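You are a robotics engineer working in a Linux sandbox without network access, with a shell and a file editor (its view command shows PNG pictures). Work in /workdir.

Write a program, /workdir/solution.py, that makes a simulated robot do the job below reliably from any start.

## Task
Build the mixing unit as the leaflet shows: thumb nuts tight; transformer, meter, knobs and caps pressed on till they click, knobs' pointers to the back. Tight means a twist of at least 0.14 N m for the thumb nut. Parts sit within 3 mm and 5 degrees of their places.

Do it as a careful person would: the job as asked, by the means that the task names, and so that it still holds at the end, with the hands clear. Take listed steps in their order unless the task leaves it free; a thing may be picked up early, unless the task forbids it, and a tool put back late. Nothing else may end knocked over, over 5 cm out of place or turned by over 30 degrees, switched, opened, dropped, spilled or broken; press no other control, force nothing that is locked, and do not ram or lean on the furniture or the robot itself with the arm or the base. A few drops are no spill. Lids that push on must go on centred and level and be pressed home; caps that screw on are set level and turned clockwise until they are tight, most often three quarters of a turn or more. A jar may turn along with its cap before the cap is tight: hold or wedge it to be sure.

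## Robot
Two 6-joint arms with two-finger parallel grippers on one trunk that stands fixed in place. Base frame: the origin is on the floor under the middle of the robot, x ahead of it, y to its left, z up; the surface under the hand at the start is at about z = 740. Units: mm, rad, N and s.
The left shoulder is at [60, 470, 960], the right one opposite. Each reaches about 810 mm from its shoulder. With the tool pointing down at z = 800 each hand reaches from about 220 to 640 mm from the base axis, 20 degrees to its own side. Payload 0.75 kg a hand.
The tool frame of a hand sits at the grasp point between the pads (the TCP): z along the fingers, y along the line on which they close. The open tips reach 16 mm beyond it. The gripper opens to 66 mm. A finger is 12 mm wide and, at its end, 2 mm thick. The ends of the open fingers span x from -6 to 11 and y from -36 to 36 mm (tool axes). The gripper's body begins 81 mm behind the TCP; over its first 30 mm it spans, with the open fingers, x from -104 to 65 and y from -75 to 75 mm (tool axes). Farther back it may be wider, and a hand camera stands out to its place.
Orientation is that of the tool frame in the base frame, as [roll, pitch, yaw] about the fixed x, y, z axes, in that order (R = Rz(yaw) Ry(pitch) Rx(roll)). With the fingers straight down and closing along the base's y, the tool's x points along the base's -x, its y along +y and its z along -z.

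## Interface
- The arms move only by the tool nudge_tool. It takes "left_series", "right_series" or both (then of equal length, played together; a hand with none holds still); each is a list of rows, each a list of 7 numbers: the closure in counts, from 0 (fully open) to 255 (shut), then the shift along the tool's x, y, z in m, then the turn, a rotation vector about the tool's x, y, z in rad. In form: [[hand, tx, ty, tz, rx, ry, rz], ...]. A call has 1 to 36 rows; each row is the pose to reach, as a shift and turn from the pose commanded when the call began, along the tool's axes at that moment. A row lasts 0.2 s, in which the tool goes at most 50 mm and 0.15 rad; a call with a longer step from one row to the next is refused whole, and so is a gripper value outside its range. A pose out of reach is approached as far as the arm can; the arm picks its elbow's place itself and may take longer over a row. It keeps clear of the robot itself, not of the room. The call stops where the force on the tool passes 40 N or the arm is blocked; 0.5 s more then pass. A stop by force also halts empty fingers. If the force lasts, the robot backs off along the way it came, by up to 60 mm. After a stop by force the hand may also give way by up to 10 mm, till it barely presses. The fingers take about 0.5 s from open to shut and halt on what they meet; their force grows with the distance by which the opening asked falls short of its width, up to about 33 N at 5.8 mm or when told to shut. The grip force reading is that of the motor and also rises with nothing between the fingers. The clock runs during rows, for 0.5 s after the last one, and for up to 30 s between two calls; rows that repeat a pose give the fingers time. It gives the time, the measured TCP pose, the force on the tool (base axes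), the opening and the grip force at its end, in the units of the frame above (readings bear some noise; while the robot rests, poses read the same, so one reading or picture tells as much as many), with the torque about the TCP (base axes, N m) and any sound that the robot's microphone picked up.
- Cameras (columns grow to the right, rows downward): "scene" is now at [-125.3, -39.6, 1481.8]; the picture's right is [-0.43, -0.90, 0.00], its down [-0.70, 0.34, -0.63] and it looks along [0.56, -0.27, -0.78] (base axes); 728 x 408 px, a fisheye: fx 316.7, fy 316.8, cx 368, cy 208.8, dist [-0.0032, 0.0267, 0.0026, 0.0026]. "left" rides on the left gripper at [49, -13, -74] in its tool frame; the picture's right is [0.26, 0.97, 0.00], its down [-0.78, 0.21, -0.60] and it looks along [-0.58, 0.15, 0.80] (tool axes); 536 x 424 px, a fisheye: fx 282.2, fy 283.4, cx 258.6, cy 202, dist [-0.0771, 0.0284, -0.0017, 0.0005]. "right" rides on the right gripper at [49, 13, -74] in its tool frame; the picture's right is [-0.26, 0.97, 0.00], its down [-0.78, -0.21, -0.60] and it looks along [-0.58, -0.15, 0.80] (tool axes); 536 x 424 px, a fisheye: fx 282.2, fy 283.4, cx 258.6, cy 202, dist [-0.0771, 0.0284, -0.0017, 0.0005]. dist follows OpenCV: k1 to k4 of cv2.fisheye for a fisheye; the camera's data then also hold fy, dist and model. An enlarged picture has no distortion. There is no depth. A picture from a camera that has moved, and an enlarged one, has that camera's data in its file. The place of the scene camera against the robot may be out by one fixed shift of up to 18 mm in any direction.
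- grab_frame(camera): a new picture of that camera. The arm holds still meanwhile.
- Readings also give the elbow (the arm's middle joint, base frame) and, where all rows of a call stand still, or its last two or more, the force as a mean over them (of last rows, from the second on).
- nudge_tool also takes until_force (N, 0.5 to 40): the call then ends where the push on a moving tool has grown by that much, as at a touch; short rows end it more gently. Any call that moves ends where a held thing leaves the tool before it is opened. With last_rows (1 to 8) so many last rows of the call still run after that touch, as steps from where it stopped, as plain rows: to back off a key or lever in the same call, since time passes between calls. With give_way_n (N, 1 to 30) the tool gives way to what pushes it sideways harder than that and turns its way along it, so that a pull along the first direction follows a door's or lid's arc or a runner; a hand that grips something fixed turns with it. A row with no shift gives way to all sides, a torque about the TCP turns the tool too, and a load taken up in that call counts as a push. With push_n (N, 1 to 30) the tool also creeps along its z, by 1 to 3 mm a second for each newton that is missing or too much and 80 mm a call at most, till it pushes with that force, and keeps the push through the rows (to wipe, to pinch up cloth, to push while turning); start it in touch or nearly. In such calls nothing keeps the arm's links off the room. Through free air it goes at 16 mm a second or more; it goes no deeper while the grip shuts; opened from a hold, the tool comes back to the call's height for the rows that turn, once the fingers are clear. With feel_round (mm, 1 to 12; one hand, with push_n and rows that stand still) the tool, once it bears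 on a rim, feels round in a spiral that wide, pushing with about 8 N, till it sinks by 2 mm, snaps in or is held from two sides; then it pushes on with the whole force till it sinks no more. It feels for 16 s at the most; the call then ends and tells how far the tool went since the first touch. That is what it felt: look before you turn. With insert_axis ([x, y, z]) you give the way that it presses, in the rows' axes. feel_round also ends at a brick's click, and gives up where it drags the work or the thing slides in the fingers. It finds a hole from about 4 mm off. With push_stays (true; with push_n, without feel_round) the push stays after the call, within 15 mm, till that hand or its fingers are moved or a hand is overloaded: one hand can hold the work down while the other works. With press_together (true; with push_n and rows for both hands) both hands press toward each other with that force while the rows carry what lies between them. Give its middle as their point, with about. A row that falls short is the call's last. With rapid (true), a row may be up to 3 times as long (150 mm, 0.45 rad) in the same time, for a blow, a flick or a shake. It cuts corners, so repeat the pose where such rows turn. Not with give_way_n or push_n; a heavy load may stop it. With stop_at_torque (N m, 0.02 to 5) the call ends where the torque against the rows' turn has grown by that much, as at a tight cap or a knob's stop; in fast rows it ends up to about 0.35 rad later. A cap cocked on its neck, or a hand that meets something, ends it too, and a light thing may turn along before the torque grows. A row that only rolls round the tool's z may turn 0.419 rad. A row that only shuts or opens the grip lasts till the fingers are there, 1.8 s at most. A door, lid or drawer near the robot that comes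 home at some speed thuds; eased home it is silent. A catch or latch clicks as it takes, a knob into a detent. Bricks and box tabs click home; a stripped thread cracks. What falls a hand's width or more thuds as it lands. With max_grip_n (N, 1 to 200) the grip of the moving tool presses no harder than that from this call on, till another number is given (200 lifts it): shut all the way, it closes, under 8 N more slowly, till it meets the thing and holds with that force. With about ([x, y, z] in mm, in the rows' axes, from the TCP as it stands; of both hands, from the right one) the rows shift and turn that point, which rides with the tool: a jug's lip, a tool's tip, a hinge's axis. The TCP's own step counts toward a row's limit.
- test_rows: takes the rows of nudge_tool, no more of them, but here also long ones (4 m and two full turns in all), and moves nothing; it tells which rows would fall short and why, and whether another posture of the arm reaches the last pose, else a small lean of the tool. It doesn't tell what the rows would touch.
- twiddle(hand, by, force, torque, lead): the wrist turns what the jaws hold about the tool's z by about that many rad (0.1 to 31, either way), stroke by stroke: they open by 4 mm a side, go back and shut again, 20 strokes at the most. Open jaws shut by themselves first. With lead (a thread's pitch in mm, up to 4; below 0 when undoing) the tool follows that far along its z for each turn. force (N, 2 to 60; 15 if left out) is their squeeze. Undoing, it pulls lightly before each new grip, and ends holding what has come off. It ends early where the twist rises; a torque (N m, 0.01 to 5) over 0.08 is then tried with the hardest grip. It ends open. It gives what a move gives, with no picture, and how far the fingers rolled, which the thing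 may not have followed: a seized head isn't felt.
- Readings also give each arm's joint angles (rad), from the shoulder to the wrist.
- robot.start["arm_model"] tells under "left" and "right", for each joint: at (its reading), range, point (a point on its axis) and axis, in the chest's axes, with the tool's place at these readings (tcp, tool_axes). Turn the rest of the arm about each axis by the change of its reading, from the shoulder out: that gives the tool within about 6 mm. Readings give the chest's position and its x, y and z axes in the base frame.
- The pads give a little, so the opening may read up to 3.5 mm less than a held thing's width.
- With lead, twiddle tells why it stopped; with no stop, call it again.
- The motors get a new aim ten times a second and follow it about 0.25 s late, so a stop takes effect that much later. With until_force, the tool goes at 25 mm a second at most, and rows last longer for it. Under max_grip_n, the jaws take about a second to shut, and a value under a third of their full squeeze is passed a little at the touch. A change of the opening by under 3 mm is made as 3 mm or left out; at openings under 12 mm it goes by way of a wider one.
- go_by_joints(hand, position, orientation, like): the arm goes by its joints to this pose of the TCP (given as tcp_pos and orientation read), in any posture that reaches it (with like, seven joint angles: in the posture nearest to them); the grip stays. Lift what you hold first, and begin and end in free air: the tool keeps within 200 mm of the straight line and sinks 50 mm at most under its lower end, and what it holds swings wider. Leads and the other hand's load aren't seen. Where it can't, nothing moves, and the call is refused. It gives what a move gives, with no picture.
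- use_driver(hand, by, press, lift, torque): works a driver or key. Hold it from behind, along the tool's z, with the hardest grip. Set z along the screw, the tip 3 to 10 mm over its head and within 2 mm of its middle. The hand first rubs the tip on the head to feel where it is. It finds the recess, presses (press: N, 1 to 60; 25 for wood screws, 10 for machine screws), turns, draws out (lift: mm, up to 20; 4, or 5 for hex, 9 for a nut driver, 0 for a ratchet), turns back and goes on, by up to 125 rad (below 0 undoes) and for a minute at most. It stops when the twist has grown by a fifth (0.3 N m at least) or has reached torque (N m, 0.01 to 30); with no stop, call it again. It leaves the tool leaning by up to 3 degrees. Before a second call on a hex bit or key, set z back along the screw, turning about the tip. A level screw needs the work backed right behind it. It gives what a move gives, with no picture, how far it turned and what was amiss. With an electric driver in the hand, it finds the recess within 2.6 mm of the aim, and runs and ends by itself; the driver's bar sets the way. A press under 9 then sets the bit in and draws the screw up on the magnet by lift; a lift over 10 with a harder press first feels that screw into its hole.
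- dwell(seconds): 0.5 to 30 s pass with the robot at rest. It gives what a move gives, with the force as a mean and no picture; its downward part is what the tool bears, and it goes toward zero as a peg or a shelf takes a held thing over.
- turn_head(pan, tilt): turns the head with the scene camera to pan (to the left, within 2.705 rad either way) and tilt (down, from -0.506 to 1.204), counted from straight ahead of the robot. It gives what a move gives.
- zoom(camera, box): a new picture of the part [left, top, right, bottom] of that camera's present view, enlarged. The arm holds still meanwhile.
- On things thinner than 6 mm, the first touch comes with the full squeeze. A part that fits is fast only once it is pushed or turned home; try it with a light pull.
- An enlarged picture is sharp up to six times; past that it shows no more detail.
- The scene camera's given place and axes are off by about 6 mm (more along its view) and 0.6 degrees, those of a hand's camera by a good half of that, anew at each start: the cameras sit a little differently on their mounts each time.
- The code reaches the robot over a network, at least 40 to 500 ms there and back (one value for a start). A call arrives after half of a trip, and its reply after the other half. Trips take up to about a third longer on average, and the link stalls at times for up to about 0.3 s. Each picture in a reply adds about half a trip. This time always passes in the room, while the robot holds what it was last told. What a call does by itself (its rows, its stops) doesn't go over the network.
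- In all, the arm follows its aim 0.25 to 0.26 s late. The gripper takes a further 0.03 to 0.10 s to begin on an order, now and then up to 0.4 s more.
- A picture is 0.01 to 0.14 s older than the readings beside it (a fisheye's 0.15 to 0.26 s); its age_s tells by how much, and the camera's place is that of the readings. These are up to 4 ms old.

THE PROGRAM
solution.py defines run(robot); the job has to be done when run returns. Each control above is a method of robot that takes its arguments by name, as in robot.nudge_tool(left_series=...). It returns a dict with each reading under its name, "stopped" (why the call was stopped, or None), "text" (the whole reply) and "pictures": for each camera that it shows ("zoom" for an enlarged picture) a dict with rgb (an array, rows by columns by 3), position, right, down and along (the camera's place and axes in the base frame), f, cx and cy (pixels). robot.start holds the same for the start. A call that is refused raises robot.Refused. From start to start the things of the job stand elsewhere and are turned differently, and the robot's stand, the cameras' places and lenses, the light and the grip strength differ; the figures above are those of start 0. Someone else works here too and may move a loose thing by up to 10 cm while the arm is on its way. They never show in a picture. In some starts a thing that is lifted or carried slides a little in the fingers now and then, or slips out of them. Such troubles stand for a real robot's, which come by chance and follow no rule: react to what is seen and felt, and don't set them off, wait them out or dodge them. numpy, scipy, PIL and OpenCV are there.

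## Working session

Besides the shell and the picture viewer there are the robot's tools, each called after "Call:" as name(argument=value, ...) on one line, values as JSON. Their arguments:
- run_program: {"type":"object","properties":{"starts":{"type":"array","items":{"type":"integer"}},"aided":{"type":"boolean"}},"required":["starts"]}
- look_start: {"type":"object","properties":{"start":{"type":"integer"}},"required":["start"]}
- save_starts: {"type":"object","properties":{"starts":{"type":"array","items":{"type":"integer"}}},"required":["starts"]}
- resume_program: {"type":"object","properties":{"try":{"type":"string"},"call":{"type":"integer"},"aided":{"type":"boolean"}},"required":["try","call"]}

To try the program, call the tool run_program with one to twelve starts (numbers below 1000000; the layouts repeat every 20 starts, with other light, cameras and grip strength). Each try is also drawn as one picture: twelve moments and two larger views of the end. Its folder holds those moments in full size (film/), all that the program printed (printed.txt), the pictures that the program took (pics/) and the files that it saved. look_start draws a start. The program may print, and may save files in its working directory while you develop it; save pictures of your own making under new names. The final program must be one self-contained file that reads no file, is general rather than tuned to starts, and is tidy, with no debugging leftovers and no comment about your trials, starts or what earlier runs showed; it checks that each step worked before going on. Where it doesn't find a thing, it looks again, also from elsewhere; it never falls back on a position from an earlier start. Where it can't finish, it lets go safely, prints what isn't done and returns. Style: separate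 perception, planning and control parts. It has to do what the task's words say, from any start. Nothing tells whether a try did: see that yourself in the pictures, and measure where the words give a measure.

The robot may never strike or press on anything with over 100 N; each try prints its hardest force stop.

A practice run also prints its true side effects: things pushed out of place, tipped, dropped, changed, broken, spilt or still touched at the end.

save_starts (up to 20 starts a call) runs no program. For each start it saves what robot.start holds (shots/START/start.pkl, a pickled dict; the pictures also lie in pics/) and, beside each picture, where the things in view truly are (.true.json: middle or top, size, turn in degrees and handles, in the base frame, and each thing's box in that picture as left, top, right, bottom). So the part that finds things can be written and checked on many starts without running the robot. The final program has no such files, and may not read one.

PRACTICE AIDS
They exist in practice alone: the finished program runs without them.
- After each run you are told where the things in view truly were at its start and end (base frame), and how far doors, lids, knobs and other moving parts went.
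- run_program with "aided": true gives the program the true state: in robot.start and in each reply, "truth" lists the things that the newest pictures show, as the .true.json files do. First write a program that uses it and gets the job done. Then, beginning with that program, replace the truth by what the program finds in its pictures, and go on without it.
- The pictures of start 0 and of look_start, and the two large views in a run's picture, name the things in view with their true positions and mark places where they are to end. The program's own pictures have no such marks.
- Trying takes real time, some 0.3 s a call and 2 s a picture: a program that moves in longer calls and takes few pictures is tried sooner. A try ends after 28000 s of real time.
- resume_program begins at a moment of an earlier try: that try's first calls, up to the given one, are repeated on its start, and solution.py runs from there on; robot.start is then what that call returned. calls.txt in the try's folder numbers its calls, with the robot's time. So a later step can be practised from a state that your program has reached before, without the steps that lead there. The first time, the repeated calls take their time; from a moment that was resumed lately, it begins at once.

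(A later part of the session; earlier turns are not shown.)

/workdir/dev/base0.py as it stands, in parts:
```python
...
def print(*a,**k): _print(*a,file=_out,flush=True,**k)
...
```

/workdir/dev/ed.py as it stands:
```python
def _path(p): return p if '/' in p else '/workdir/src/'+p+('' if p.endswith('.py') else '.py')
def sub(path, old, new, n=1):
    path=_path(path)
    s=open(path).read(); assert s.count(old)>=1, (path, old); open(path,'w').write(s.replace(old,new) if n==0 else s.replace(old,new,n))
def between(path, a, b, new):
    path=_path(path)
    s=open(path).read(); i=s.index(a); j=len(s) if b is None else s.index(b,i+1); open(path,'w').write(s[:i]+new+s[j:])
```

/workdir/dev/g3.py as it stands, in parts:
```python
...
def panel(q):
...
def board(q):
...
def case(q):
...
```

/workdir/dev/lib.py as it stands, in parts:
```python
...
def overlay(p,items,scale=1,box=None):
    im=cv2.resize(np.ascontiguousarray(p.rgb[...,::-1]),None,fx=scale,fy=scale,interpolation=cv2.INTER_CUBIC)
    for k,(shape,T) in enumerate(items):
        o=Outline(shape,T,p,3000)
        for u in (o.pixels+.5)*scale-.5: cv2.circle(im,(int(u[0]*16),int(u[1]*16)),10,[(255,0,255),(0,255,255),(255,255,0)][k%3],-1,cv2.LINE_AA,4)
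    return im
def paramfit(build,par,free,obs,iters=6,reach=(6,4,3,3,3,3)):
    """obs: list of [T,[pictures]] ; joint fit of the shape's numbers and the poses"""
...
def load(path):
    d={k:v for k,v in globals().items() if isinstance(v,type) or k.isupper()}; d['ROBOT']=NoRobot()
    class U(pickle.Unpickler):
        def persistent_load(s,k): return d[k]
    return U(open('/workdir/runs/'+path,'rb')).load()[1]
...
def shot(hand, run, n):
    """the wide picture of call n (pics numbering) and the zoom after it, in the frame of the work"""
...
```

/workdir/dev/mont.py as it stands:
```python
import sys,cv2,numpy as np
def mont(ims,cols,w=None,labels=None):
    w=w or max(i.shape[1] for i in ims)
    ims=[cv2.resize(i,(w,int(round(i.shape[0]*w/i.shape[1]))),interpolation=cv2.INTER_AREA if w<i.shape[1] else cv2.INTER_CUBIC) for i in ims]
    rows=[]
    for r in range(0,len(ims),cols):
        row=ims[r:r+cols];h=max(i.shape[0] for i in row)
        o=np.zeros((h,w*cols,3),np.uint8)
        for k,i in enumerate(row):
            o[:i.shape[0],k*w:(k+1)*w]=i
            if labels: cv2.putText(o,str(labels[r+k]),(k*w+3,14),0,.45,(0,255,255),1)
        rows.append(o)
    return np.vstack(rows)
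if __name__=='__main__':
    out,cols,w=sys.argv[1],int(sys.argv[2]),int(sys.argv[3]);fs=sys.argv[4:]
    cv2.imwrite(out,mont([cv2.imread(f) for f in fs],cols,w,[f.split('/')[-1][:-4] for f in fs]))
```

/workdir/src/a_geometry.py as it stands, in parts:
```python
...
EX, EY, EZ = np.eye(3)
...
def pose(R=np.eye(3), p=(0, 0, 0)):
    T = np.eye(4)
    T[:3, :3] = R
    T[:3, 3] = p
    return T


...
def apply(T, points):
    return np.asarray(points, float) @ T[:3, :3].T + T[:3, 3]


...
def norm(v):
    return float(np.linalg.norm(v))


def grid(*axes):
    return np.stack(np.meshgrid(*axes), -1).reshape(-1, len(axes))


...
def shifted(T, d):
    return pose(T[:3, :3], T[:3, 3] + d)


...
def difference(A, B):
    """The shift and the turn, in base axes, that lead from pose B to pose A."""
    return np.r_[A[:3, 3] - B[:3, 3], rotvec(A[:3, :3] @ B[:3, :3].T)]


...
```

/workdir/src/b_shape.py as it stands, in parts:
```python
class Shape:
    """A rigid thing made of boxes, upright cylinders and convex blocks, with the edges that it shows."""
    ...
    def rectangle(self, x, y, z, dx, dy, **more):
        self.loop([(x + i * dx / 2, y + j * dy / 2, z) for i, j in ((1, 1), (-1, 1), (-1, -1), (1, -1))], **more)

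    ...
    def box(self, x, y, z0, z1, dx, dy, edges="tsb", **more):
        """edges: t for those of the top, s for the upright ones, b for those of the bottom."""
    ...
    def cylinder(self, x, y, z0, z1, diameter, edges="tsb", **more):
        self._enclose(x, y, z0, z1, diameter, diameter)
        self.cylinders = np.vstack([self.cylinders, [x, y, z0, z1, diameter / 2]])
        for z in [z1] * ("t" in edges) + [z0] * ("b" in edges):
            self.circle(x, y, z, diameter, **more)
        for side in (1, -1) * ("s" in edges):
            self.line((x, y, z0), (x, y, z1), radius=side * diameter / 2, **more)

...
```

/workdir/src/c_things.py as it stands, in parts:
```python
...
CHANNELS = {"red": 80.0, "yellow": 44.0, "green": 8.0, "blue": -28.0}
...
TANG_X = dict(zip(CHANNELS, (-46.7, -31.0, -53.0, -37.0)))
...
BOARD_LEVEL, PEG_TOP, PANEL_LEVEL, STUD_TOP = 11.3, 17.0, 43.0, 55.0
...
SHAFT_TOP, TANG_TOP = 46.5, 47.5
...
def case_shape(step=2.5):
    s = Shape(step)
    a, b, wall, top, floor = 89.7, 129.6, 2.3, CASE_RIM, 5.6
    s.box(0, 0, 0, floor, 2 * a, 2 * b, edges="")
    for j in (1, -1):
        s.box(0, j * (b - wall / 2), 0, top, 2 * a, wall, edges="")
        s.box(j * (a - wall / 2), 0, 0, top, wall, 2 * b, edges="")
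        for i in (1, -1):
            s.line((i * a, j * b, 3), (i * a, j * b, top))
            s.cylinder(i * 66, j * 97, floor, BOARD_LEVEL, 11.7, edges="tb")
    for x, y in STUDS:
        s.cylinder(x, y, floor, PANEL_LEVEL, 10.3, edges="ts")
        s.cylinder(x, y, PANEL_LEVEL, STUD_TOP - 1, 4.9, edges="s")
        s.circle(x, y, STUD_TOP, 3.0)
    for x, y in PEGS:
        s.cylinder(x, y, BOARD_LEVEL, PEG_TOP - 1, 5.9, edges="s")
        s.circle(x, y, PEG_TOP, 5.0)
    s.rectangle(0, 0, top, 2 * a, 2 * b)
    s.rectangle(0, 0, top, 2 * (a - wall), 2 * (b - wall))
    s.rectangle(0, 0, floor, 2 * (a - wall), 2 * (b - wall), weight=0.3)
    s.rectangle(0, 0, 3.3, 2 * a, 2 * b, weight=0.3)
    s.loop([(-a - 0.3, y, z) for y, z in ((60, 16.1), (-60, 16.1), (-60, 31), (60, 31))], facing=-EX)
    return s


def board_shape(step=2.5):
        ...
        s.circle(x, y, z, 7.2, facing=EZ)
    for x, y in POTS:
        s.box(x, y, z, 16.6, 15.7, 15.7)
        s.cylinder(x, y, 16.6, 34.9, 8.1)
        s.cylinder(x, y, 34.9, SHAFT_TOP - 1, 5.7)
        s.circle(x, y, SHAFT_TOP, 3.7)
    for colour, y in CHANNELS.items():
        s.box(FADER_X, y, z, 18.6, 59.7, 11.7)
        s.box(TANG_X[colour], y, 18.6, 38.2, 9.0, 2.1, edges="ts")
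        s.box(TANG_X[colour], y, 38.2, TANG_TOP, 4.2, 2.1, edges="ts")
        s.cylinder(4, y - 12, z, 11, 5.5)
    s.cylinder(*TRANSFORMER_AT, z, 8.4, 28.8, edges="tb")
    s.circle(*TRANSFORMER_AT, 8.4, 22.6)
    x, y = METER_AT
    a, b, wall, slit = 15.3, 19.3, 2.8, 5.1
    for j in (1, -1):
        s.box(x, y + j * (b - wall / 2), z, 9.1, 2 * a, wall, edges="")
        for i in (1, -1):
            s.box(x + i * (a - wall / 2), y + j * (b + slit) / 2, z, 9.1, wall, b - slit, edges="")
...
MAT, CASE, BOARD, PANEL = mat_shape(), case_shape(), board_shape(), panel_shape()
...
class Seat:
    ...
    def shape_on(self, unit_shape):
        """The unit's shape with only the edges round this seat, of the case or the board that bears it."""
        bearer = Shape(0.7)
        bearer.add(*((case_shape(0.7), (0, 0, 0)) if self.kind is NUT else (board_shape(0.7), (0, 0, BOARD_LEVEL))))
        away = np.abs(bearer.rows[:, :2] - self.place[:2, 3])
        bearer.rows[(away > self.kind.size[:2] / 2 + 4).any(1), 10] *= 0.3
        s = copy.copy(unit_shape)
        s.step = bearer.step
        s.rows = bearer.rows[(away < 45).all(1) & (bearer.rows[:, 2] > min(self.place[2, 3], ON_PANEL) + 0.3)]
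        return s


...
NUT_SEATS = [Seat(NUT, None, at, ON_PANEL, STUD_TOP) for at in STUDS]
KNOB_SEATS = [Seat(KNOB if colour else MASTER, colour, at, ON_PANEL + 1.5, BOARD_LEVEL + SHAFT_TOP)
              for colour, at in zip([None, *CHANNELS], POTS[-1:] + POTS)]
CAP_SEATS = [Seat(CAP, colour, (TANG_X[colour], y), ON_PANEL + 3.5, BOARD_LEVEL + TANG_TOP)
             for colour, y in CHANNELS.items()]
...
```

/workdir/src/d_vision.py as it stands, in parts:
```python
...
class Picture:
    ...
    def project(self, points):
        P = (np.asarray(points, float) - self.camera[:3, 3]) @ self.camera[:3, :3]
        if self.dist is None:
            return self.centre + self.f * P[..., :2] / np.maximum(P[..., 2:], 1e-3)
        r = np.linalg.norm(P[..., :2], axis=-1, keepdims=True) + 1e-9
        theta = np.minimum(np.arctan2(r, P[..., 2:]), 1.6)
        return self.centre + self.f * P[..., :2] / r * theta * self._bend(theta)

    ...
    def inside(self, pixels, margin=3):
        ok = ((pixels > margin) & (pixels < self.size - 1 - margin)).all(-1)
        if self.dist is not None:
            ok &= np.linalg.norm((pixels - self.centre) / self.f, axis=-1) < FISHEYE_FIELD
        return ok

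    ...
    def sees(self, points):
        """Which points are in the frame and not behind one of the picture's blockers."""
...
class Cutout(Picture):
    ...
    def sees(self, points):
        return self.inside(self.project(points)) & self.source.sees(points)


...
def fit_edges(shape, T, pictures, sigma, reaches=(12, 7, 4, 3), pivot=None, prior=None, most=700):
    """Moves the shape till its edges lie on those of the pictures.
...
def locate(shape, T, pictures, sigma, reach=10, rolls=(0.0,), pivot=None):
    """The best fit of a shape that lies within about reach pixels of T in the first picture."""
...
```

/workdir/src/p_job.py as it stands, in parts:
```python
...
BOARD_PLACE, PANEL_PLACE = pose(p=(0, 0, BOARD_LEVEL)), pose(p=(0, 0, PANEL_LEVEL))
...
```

```bash
cd /workdir && cat > dev/s1.py <<'E'
exec(open('/workdir/dev/lib.py').read())
ims=[]
for ck,n,seat in (('026_start106/panel.ck',554,KNOB_SEATS[0]),('026_start106/panel.ck',564,KNOB_SEATS[0]),('030_start106/s0.ck',600,KNOB_SEATS[2]),('030_start106/s0.ck',612,KNOB_SEATS[2]),('030_start106/s0.ck',653,KNOB_SEATS[2]),('030_start106/s1.ck',697,CAP_SEATS[0]),('030_start106/s2.ck',729,NUT_SEATS[0])):
    j=load(ck); b=j.bench; h=b.right; case=b.case
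    extra=board_shape(); case.shape.rows=case.shape.rows
    wide,close=shot(h,'030_start106',n)
    fit=locate(case.shape,case.T,[wide],[6,6,2,.012,.012,.04],20); T=fit.T
    shape=seat.shape_on(case.shape); point=apply(T@seat.place,EZ*seat.entry)
    sg=[0.7,0.7,0.15,1e-4,1e-4,1e-4]
    f1=fit_edges(shape,T,[close],sg,(9,6,4,3),point)
    fs=[fit_edges(shape,shifted(T,d),[close],sg,(5,4,3),point,T) for d in grid([-.9,0,.9],[-.9,0,.9],[0])]
    print(n,round(fit.score,2),round(f1.score,2),f1.count,difference(f1.T,T)[:3],'|',sorted({(round(f.score,2),*difference(f.T,T)[:2].round(1).tolist()) for f in fs},reverse=True)[:4])
    f=max(fs,key=lambda f:f.score)
    c=close.project(point); im=overlay(close,[(shape,f.T)],3); x,y=(c*3).astype(int); ims.append(cv2.copyMakeBorder(im,240,240,240,240,0)[y:y+480,x:x+480])
cv2.imwrite('/tmp/r42.png',np.vstack([np.hstack(ims[:4]),np.hstack(ims[4:]+[ims[0]*0])]))
E
cd dev && python3 s1.py
```

```text
554 0.8 0.81 125 [ 0.14 -0.37  0.07] | [(0.81, 0.1, -0.4), (0.65, 1.4, 0.1), (0.59, 1.2, -0.8), (0.57, -1.0, -0.6)]
564 0.8 0.8 132 [ 0.15 -0.32  0.07] | [(0.8, 0.1, -0.3), (0.64, 1.4, 0.1), (0.59, -0.9, -0.7), (0.58, 1.2, -0.9)]
600 0.8 0.5 290 [-0.06  0.24  0.01] | [(0.74, -0.8, -0.4), (0.55, -0.9, 0.9), (0.53, 0.4, -0.8), (0.53, 0.3, -1.0)]
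612 0.81 0.52 283 [0.06 0.25 0.01] | [(0.79, -0.8, -0.4), (0.58, -1.0, 0.8), (0.53, 0.4, -0.8), (0.53, 0.4, -0.9)]
653 0.82 0.52 287 [ 0.09  0.24 -0.  ] | [(0.8, -0.8, -0.4), (0.79, -0.8, -0.4), (0.58, -0.7, 0.9), (0.56, -0.5, 0.9)]
697 0.78 0.63 201 [-0.52 -0.81 -0.01] | [(0.63, -0.5, -0.8), (0.46, 1.1, -0.7), (0.45, -0.3, 1.0), (0.43, -0.0, 0.5)]
729 0.95 0.82 38 [ 0.07 -0.35  0.02] | [(0.88, -0.9, -0.3), (0.86, -0.9, -0.3), (0.82, 0.1, -0.4), (0.69, 0.0, 0.7)]
```

View /tmp/r42.png

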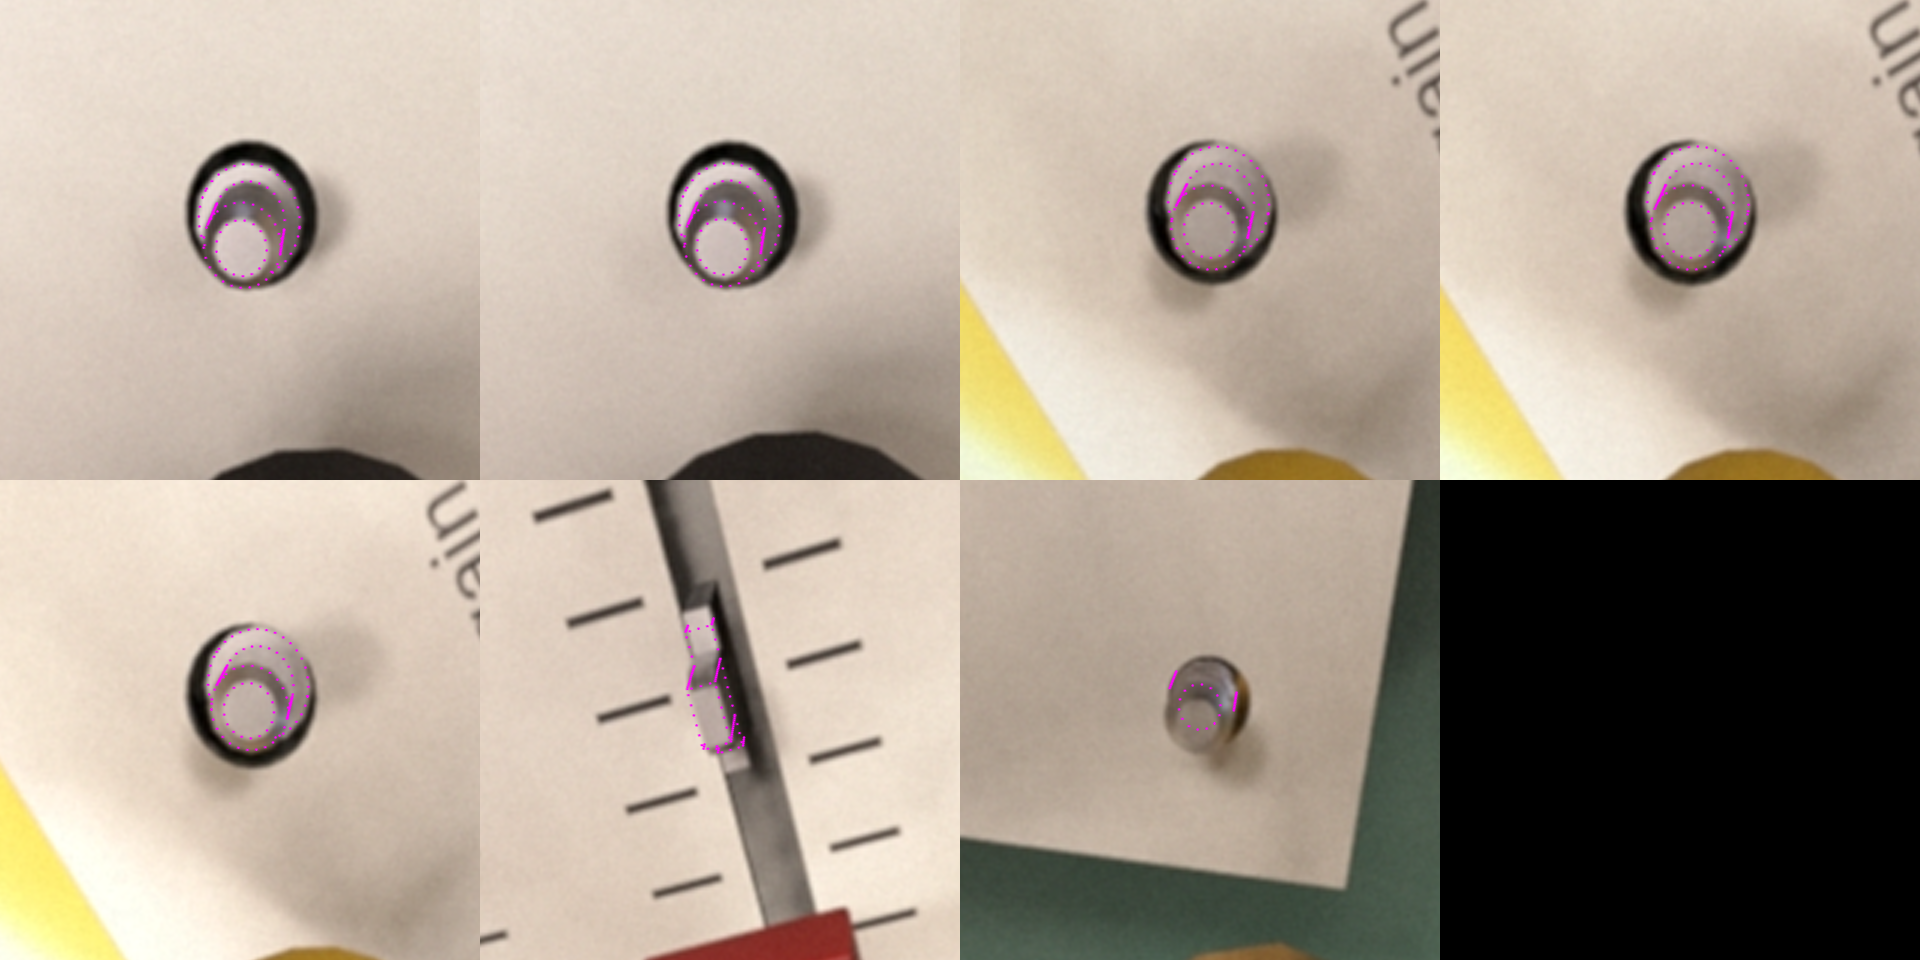

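```bash
cd /workdir && cat > dev/s2.py <<'E'
exec(open('/workdir/dev/lib.py').read())
ims=[];obs=[]
def build(p):
    s=Shape(0.5)
    s.box(0,0,33,p['zs'],p['ls'],p['w'],edges='t'); s.box(0,0,p['zs'],p['zt'],p['lt'],p['w'],edges='tsb'); return s
for ck,n,cs in (('026_start106/panel.ck',554,['blue']),('030_start106/s0.ck',600,['yellow','green']),('030_start106/s1.ck',697,['red','yellow']),('030_start106/s1.ck',705,['yellow'])):
    j=load(ck); b=j.bench; h=b.right; case=b.case
    wide,close=shot(h,'030_start106',n)
    T=locate(case.shape,case.T,[wide],[6,6,2,.012,.012,.04],20).T
    for c in cs:
        P=T@pose(p=(TANG_X[c]-.5,CHANNELS[c]-.6,BOARD_LEVEL)); u=close.project(apply(P,EZ*43))
        if close.inside(u,10): obs.append([P,[close]])
par=dict(zs=38.2,ls=11,w=2.1,zt=47.5,lt=4.2)
for T,(c,) in obs:
    u=c.project(apply(T,EZ*43)); im=cv2.resize(c.rgb[...,::-1],None,fx=4,fy=4,interpolation=cv2.INTER_CUBIC); x,y=(u*4).astype(int); 
    im2=overlay(c,[(build(par),T)],4)
    ims.append(np.vstack([cv2.copyMakeBorder(i,200,200,200,200,0)[y:y+400,x:x+400] for i in (im,im2)]))
cv2.imwrite('/tmp/r43.png',np.hstack(ims))
E
cd dev && python3 s2.py
```

```text
(no output)
```

View /tmp/r43.png

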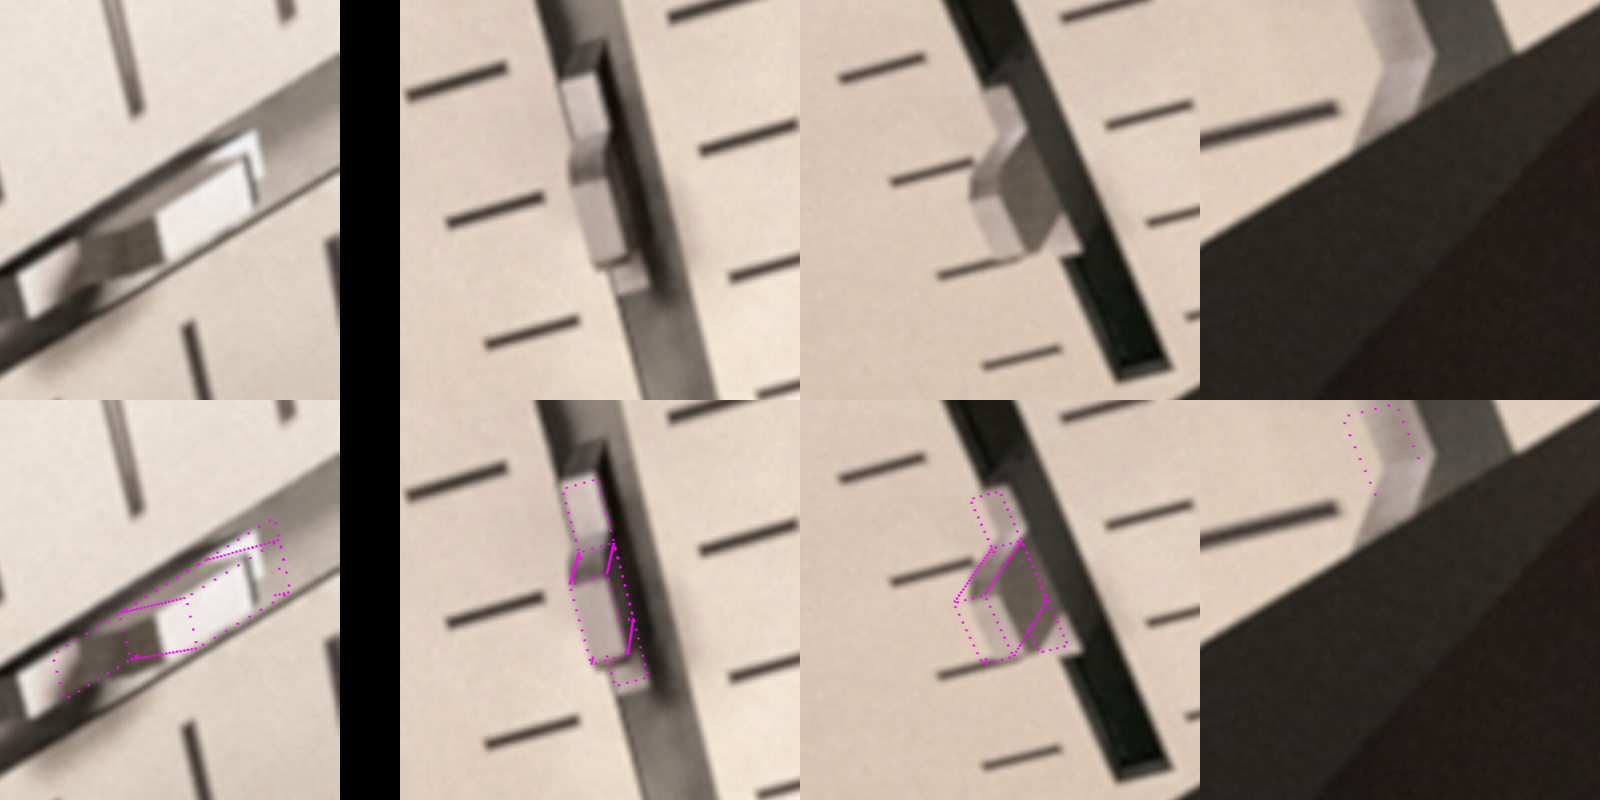

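```bash
cd /workdir && cat > /tmp/p.py <<'E'
s=open('/workdir/dev/s2.py').read()
s=s.replace("""s.box(0,0,p['zs'],p['zt'],p['lt'],p['w'],edges='tsb'); return s""","""s.box(0,0,p['zs'],p['zt']-1.5,p['lb'],p['w'],edges='sb'); s.rectangle(0,0,p['zt'],p['lt'],p['wt']); return s""")
s=s.replace("par=dict(zs=38.2,ls=11,w=2.1,zt=47.5,lt=4.2)","""par=dict(zs=37.5,ls=11.8,w=2.1,zt=47.5,lt=4.2,lb=5.6,wt=1.9); obs=obs[:3]
S=build(par)
for ob in obs:
    ob[0]=max((fit_edges(S,shifted(ob[0],d),ob[1],[1,1,.2,1e-4,1e-4,1e-4],(5,4,3),apply(ob[0],EZ*43),ob[0]) for d in grid([-.9,0,.9],[-.9,0,.9],[0])),key=lambda f:f.score).T
for k,vs in (('zs',np.arange(35.5,39.1,.5)),('ls',np.arange(11,13,.3)),('lb',np.arange(4.6,7,.3)),('lt',np.arange(3.6,5.2,.2)),('wt',np.arange(1.2,2.3,.2)),('w',np.arange(1.8,2.6,.15)),('zt',np.arange(46,49,.4)))*2:
    sc=[np.mean([fit_edges(build({**par,k:v}),T,c,[1,1,.2,1e-4,1e-4,1e-4],(4,3),apply(T,EZ*43)).score for T,c in obs]) for v in vs]; par[k]=vs[np.argmax(sc)]; print(k,par[k].round(2),np.array(sc))
for ob in obs: ob[0]=fit_edges(build(par),ob[0],ob[1],[1,1,.2,1e-4,1e-4,1e-4],(4,3),apply(ob[0],EZ*43)).T
""").replace('r43','r44')
open('/workdir/dev/s2.py','w').write(s)
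E
python3 /tmp/p.py; cd dev && python3 s2.py
```

```text
zs 39.0 [0.7  0.72 0.73 0.75 0.77 0.79 0.8  0.8 ]
ls 11.9 [0.75 0.77 0.79 0.8  0.8  0.77 0.75]
lb 5.5 [0.74 0.76 0.78 0.8  0.8  0.79 0.78 0.75 0.73]
lt 4.0 [0.79 0.8  0.81 0.8  0.79 0.77 0.77 0.77]
wt 2.0 [0.74 0.76 0.78 0.8  0.81 0.81]
w 2.1 [0.77 0.79 0.81 0.81 0.78 0.76]
zt 47.6 [0.71 0.74 0.78 0.8  0.81 0.8  0.8  0.78]
zs 39.0 [0.7  0.71 0.73 0.74 0.76 0.79 0.8  0.81]
ls 11.9 [0.76 0.79 0.8  0.81 0.8  0.78 0.76]
lb 5.8 [0.76 0.77 0.79 0.81 0.81 0.81 0.79 0.77 0.74]
lt 3.8 [0.8  0.82 0.81 0.8  0.79 0.79 0.78 0.78]
wt 2.0 [0.74 0.75 0.78 0.8  0.82 0.81]
w 2.1 [0.77 0.8  0.82 0.81 0.79 0.77]
zt 47.6 [0.72 0.75 0.78 0.8  0.82 0.81 0.8  0.77]
```

View /tmp/r44.png

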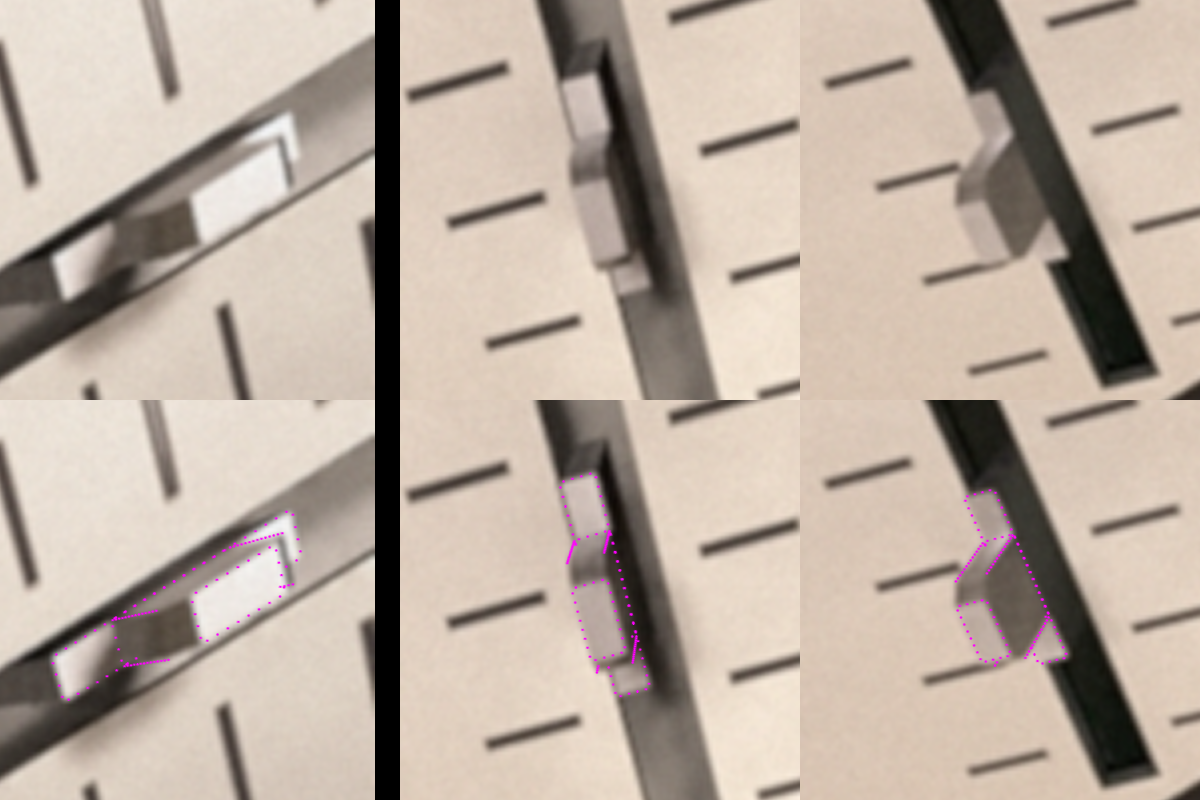

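```bash
cd /workdir && cat > /tmp/ed2.py <<'E'
exec(open('/workdir/dev/ed.py').read())
between('c_things','        s.box(TANG_X[colour], y, 18.6, 38.2','        s.cylinder(4, y - 12','''        s.box(TANG_X[colour], y, 18.6, 38.7, 11.9, 2.1, edges="ts")
        s.box(TANG_X[colour], y, 38.7, TANG_TOP - 1.5, 5.7, 2.1, edges="sb")
        s.rectangle(TANG_X[colour], y, TANG_TOP, 4.0, 2.0)
''')
sub('c_things','STUD_TOP - 1, 4.9, edges="s")','STUD_TOP - 1, 4.9, edges="ts")')
sub('c_things','.any(1), 10] *= 0.3','.any(1), 10] *= 0.2')
sub('c_things','ON_PANEL + 1.5, BOARD','ON_PANEL + 2, BOARD')
sub('c_things','ON_PANEL + 3.5, BOARD','ON_PANEL + 3, BOARD')
E
python3 /tmp/ed2.py; cat > dev/s3.py <<'E'
exec(open('/workdir/dev/lib.py').read())
j=load('018_start106/board.ck'); b=j.bench; h=b.right
obs=[]
for f in sorted(glob.glob('/workdir/runs/021_start106/pics/*_right.json')+glob.glob('/workdir/runs/022_start106/pics/*_right.json')):
    run=f.split('/')[-3]; n=int(f.split('/')[-1][:-11]); ps=shot(h,run,n)
    if ps[0].sees(apply(b.case.T,np.c_[list(TANG_X.values()),list(CHANNELS.values()),[55]*4])).sum()<2 or norm(ps[0].camera[:3,3]-b.case.T[:3,3])>260: continue
    fit=locate(BOARD,b.case.T@BOARD_PLACE,ps[:1],[6,6,2,.012,.012,.04],25)
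    if fit.score>.65: obs.append([fit.T,ps])
print(len(obs))
def build(p):
    TANG_X.update({k:p[k] for k in CHANNELS}); return board_shape(1.0)
paramfit(build,dict(TANG_X),list(CHANNELS),obs[:14],4,(3,3,3,3))
E
cd dev && python3 s3.py; python3 s1.py
```

```text
1
red=-46.09(0.06) yellow=-30.29(0.05) green=-52.31(0.04) blue=-36.93(0.06)
scores [0.68]
554 0.8 0.81 128 [ 0.14 -0.37  0.07] | [(0.81, 0.1, -0.4), (0.66, 1.3, 0.1), (0.59, 1.2, -0.8), (0.57, -1.0, -0.6)]
564 0.8 0.8 138 [ 0.15 -0.33  0.06] | [(0.8, 0.1, -0.3), (0.65, 1.4, 0.1), (0.62, 1.2, -1.0), (0.59, -0.9, -0.6)]
600 0.8 0.52 291 [-0.03  0.26  0.01] | [(0.75, -0.8, -0.4), (0.58, -0.9, 0.8), (0.56, 0.4, -0.8), (0.56, 0.3, -0.9)]
612 0.81 0.53 283 [ 0.08  0.26 -0.  ] | [(0.8, -0.8, -0.4), (0.61, -1.0, 0.8), (0.56, 0.4, -0.8), (0.56, 0.4, -0.9)]
653 0.82 0.54 288 [0.11 0.25 0.  ] | [(0.81, -0.8, -0.4), (0.8, -0.8, -0.4), (0.59, -0.9, 0.8), (0.58, -0.5, 0.9)]
697 0.78 0.6 245 [-0.47 -0.73 -0.01] | [(0.61, -0.4, 1.6), (0.61, -0.4, -0.7), (0.6, -0.4, -0.7), (0.6, -0.5, -0.7)]
729 0.95 0.79 60 [ 0.07 -0.35  0.01] | [(0.79, 0.1, -0.3), (0.76, -1.0, -0.3), (0.75, -1.0, -0.3), (0.66, 1.0, 0.5)]
```

```bash
cd /workdir && cat > dev/s3.py <<'E'
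exec(open('/workdir/dev/lib.py').read())
j=load('017_start106/found.ck'); b=getattr(j,'bench',j)
obs=[]
for h in b.hands:
  for f in sorted(glob.glob(f'/workdir/runs/01[2-8]_start106/pics/*_{h.name}.json')):
    run=f.split('/')[-3]; n=int(f.split('/')[-1].split('_')[0]); ps=shot(h,run,n)[:1]
    if ps[0].sees(apply(b.board.T,np.c_[list(TANG_X.values()),list(CHANNELS.values()),[45]*4])).sum()<3 or norm(ps[0].camera[:3,3]-b.board.T[:3,3])>270: continue
    fit=locate(BOARD,b.board.T,ps,[6,6,2,.012,.012,.04],25)
    if fit.score>.62: obs.append([fit.T,ps])
print(len(obs))
def build(p):
    TANG_X.update({k:p[k] for k in CHANNELS}); return board_shape(1.0)
paramfit(build,dict(TANG_X),list(CHANNELS),obs[:20],4,(3,3,3,3))
E
cd dev && python3 s3.py
```

```text
16
red=-46.29(0.02) yellow=-30.23(0.02) green=-52.30(0.01) blue=-36.15(0.02)
scores [0.73 0.74 0.74 0.71 0.64 0.68 0.67 0.72 0.67 0.66 0.73 0.68 0.68 0.67 0.68 0.68]
```

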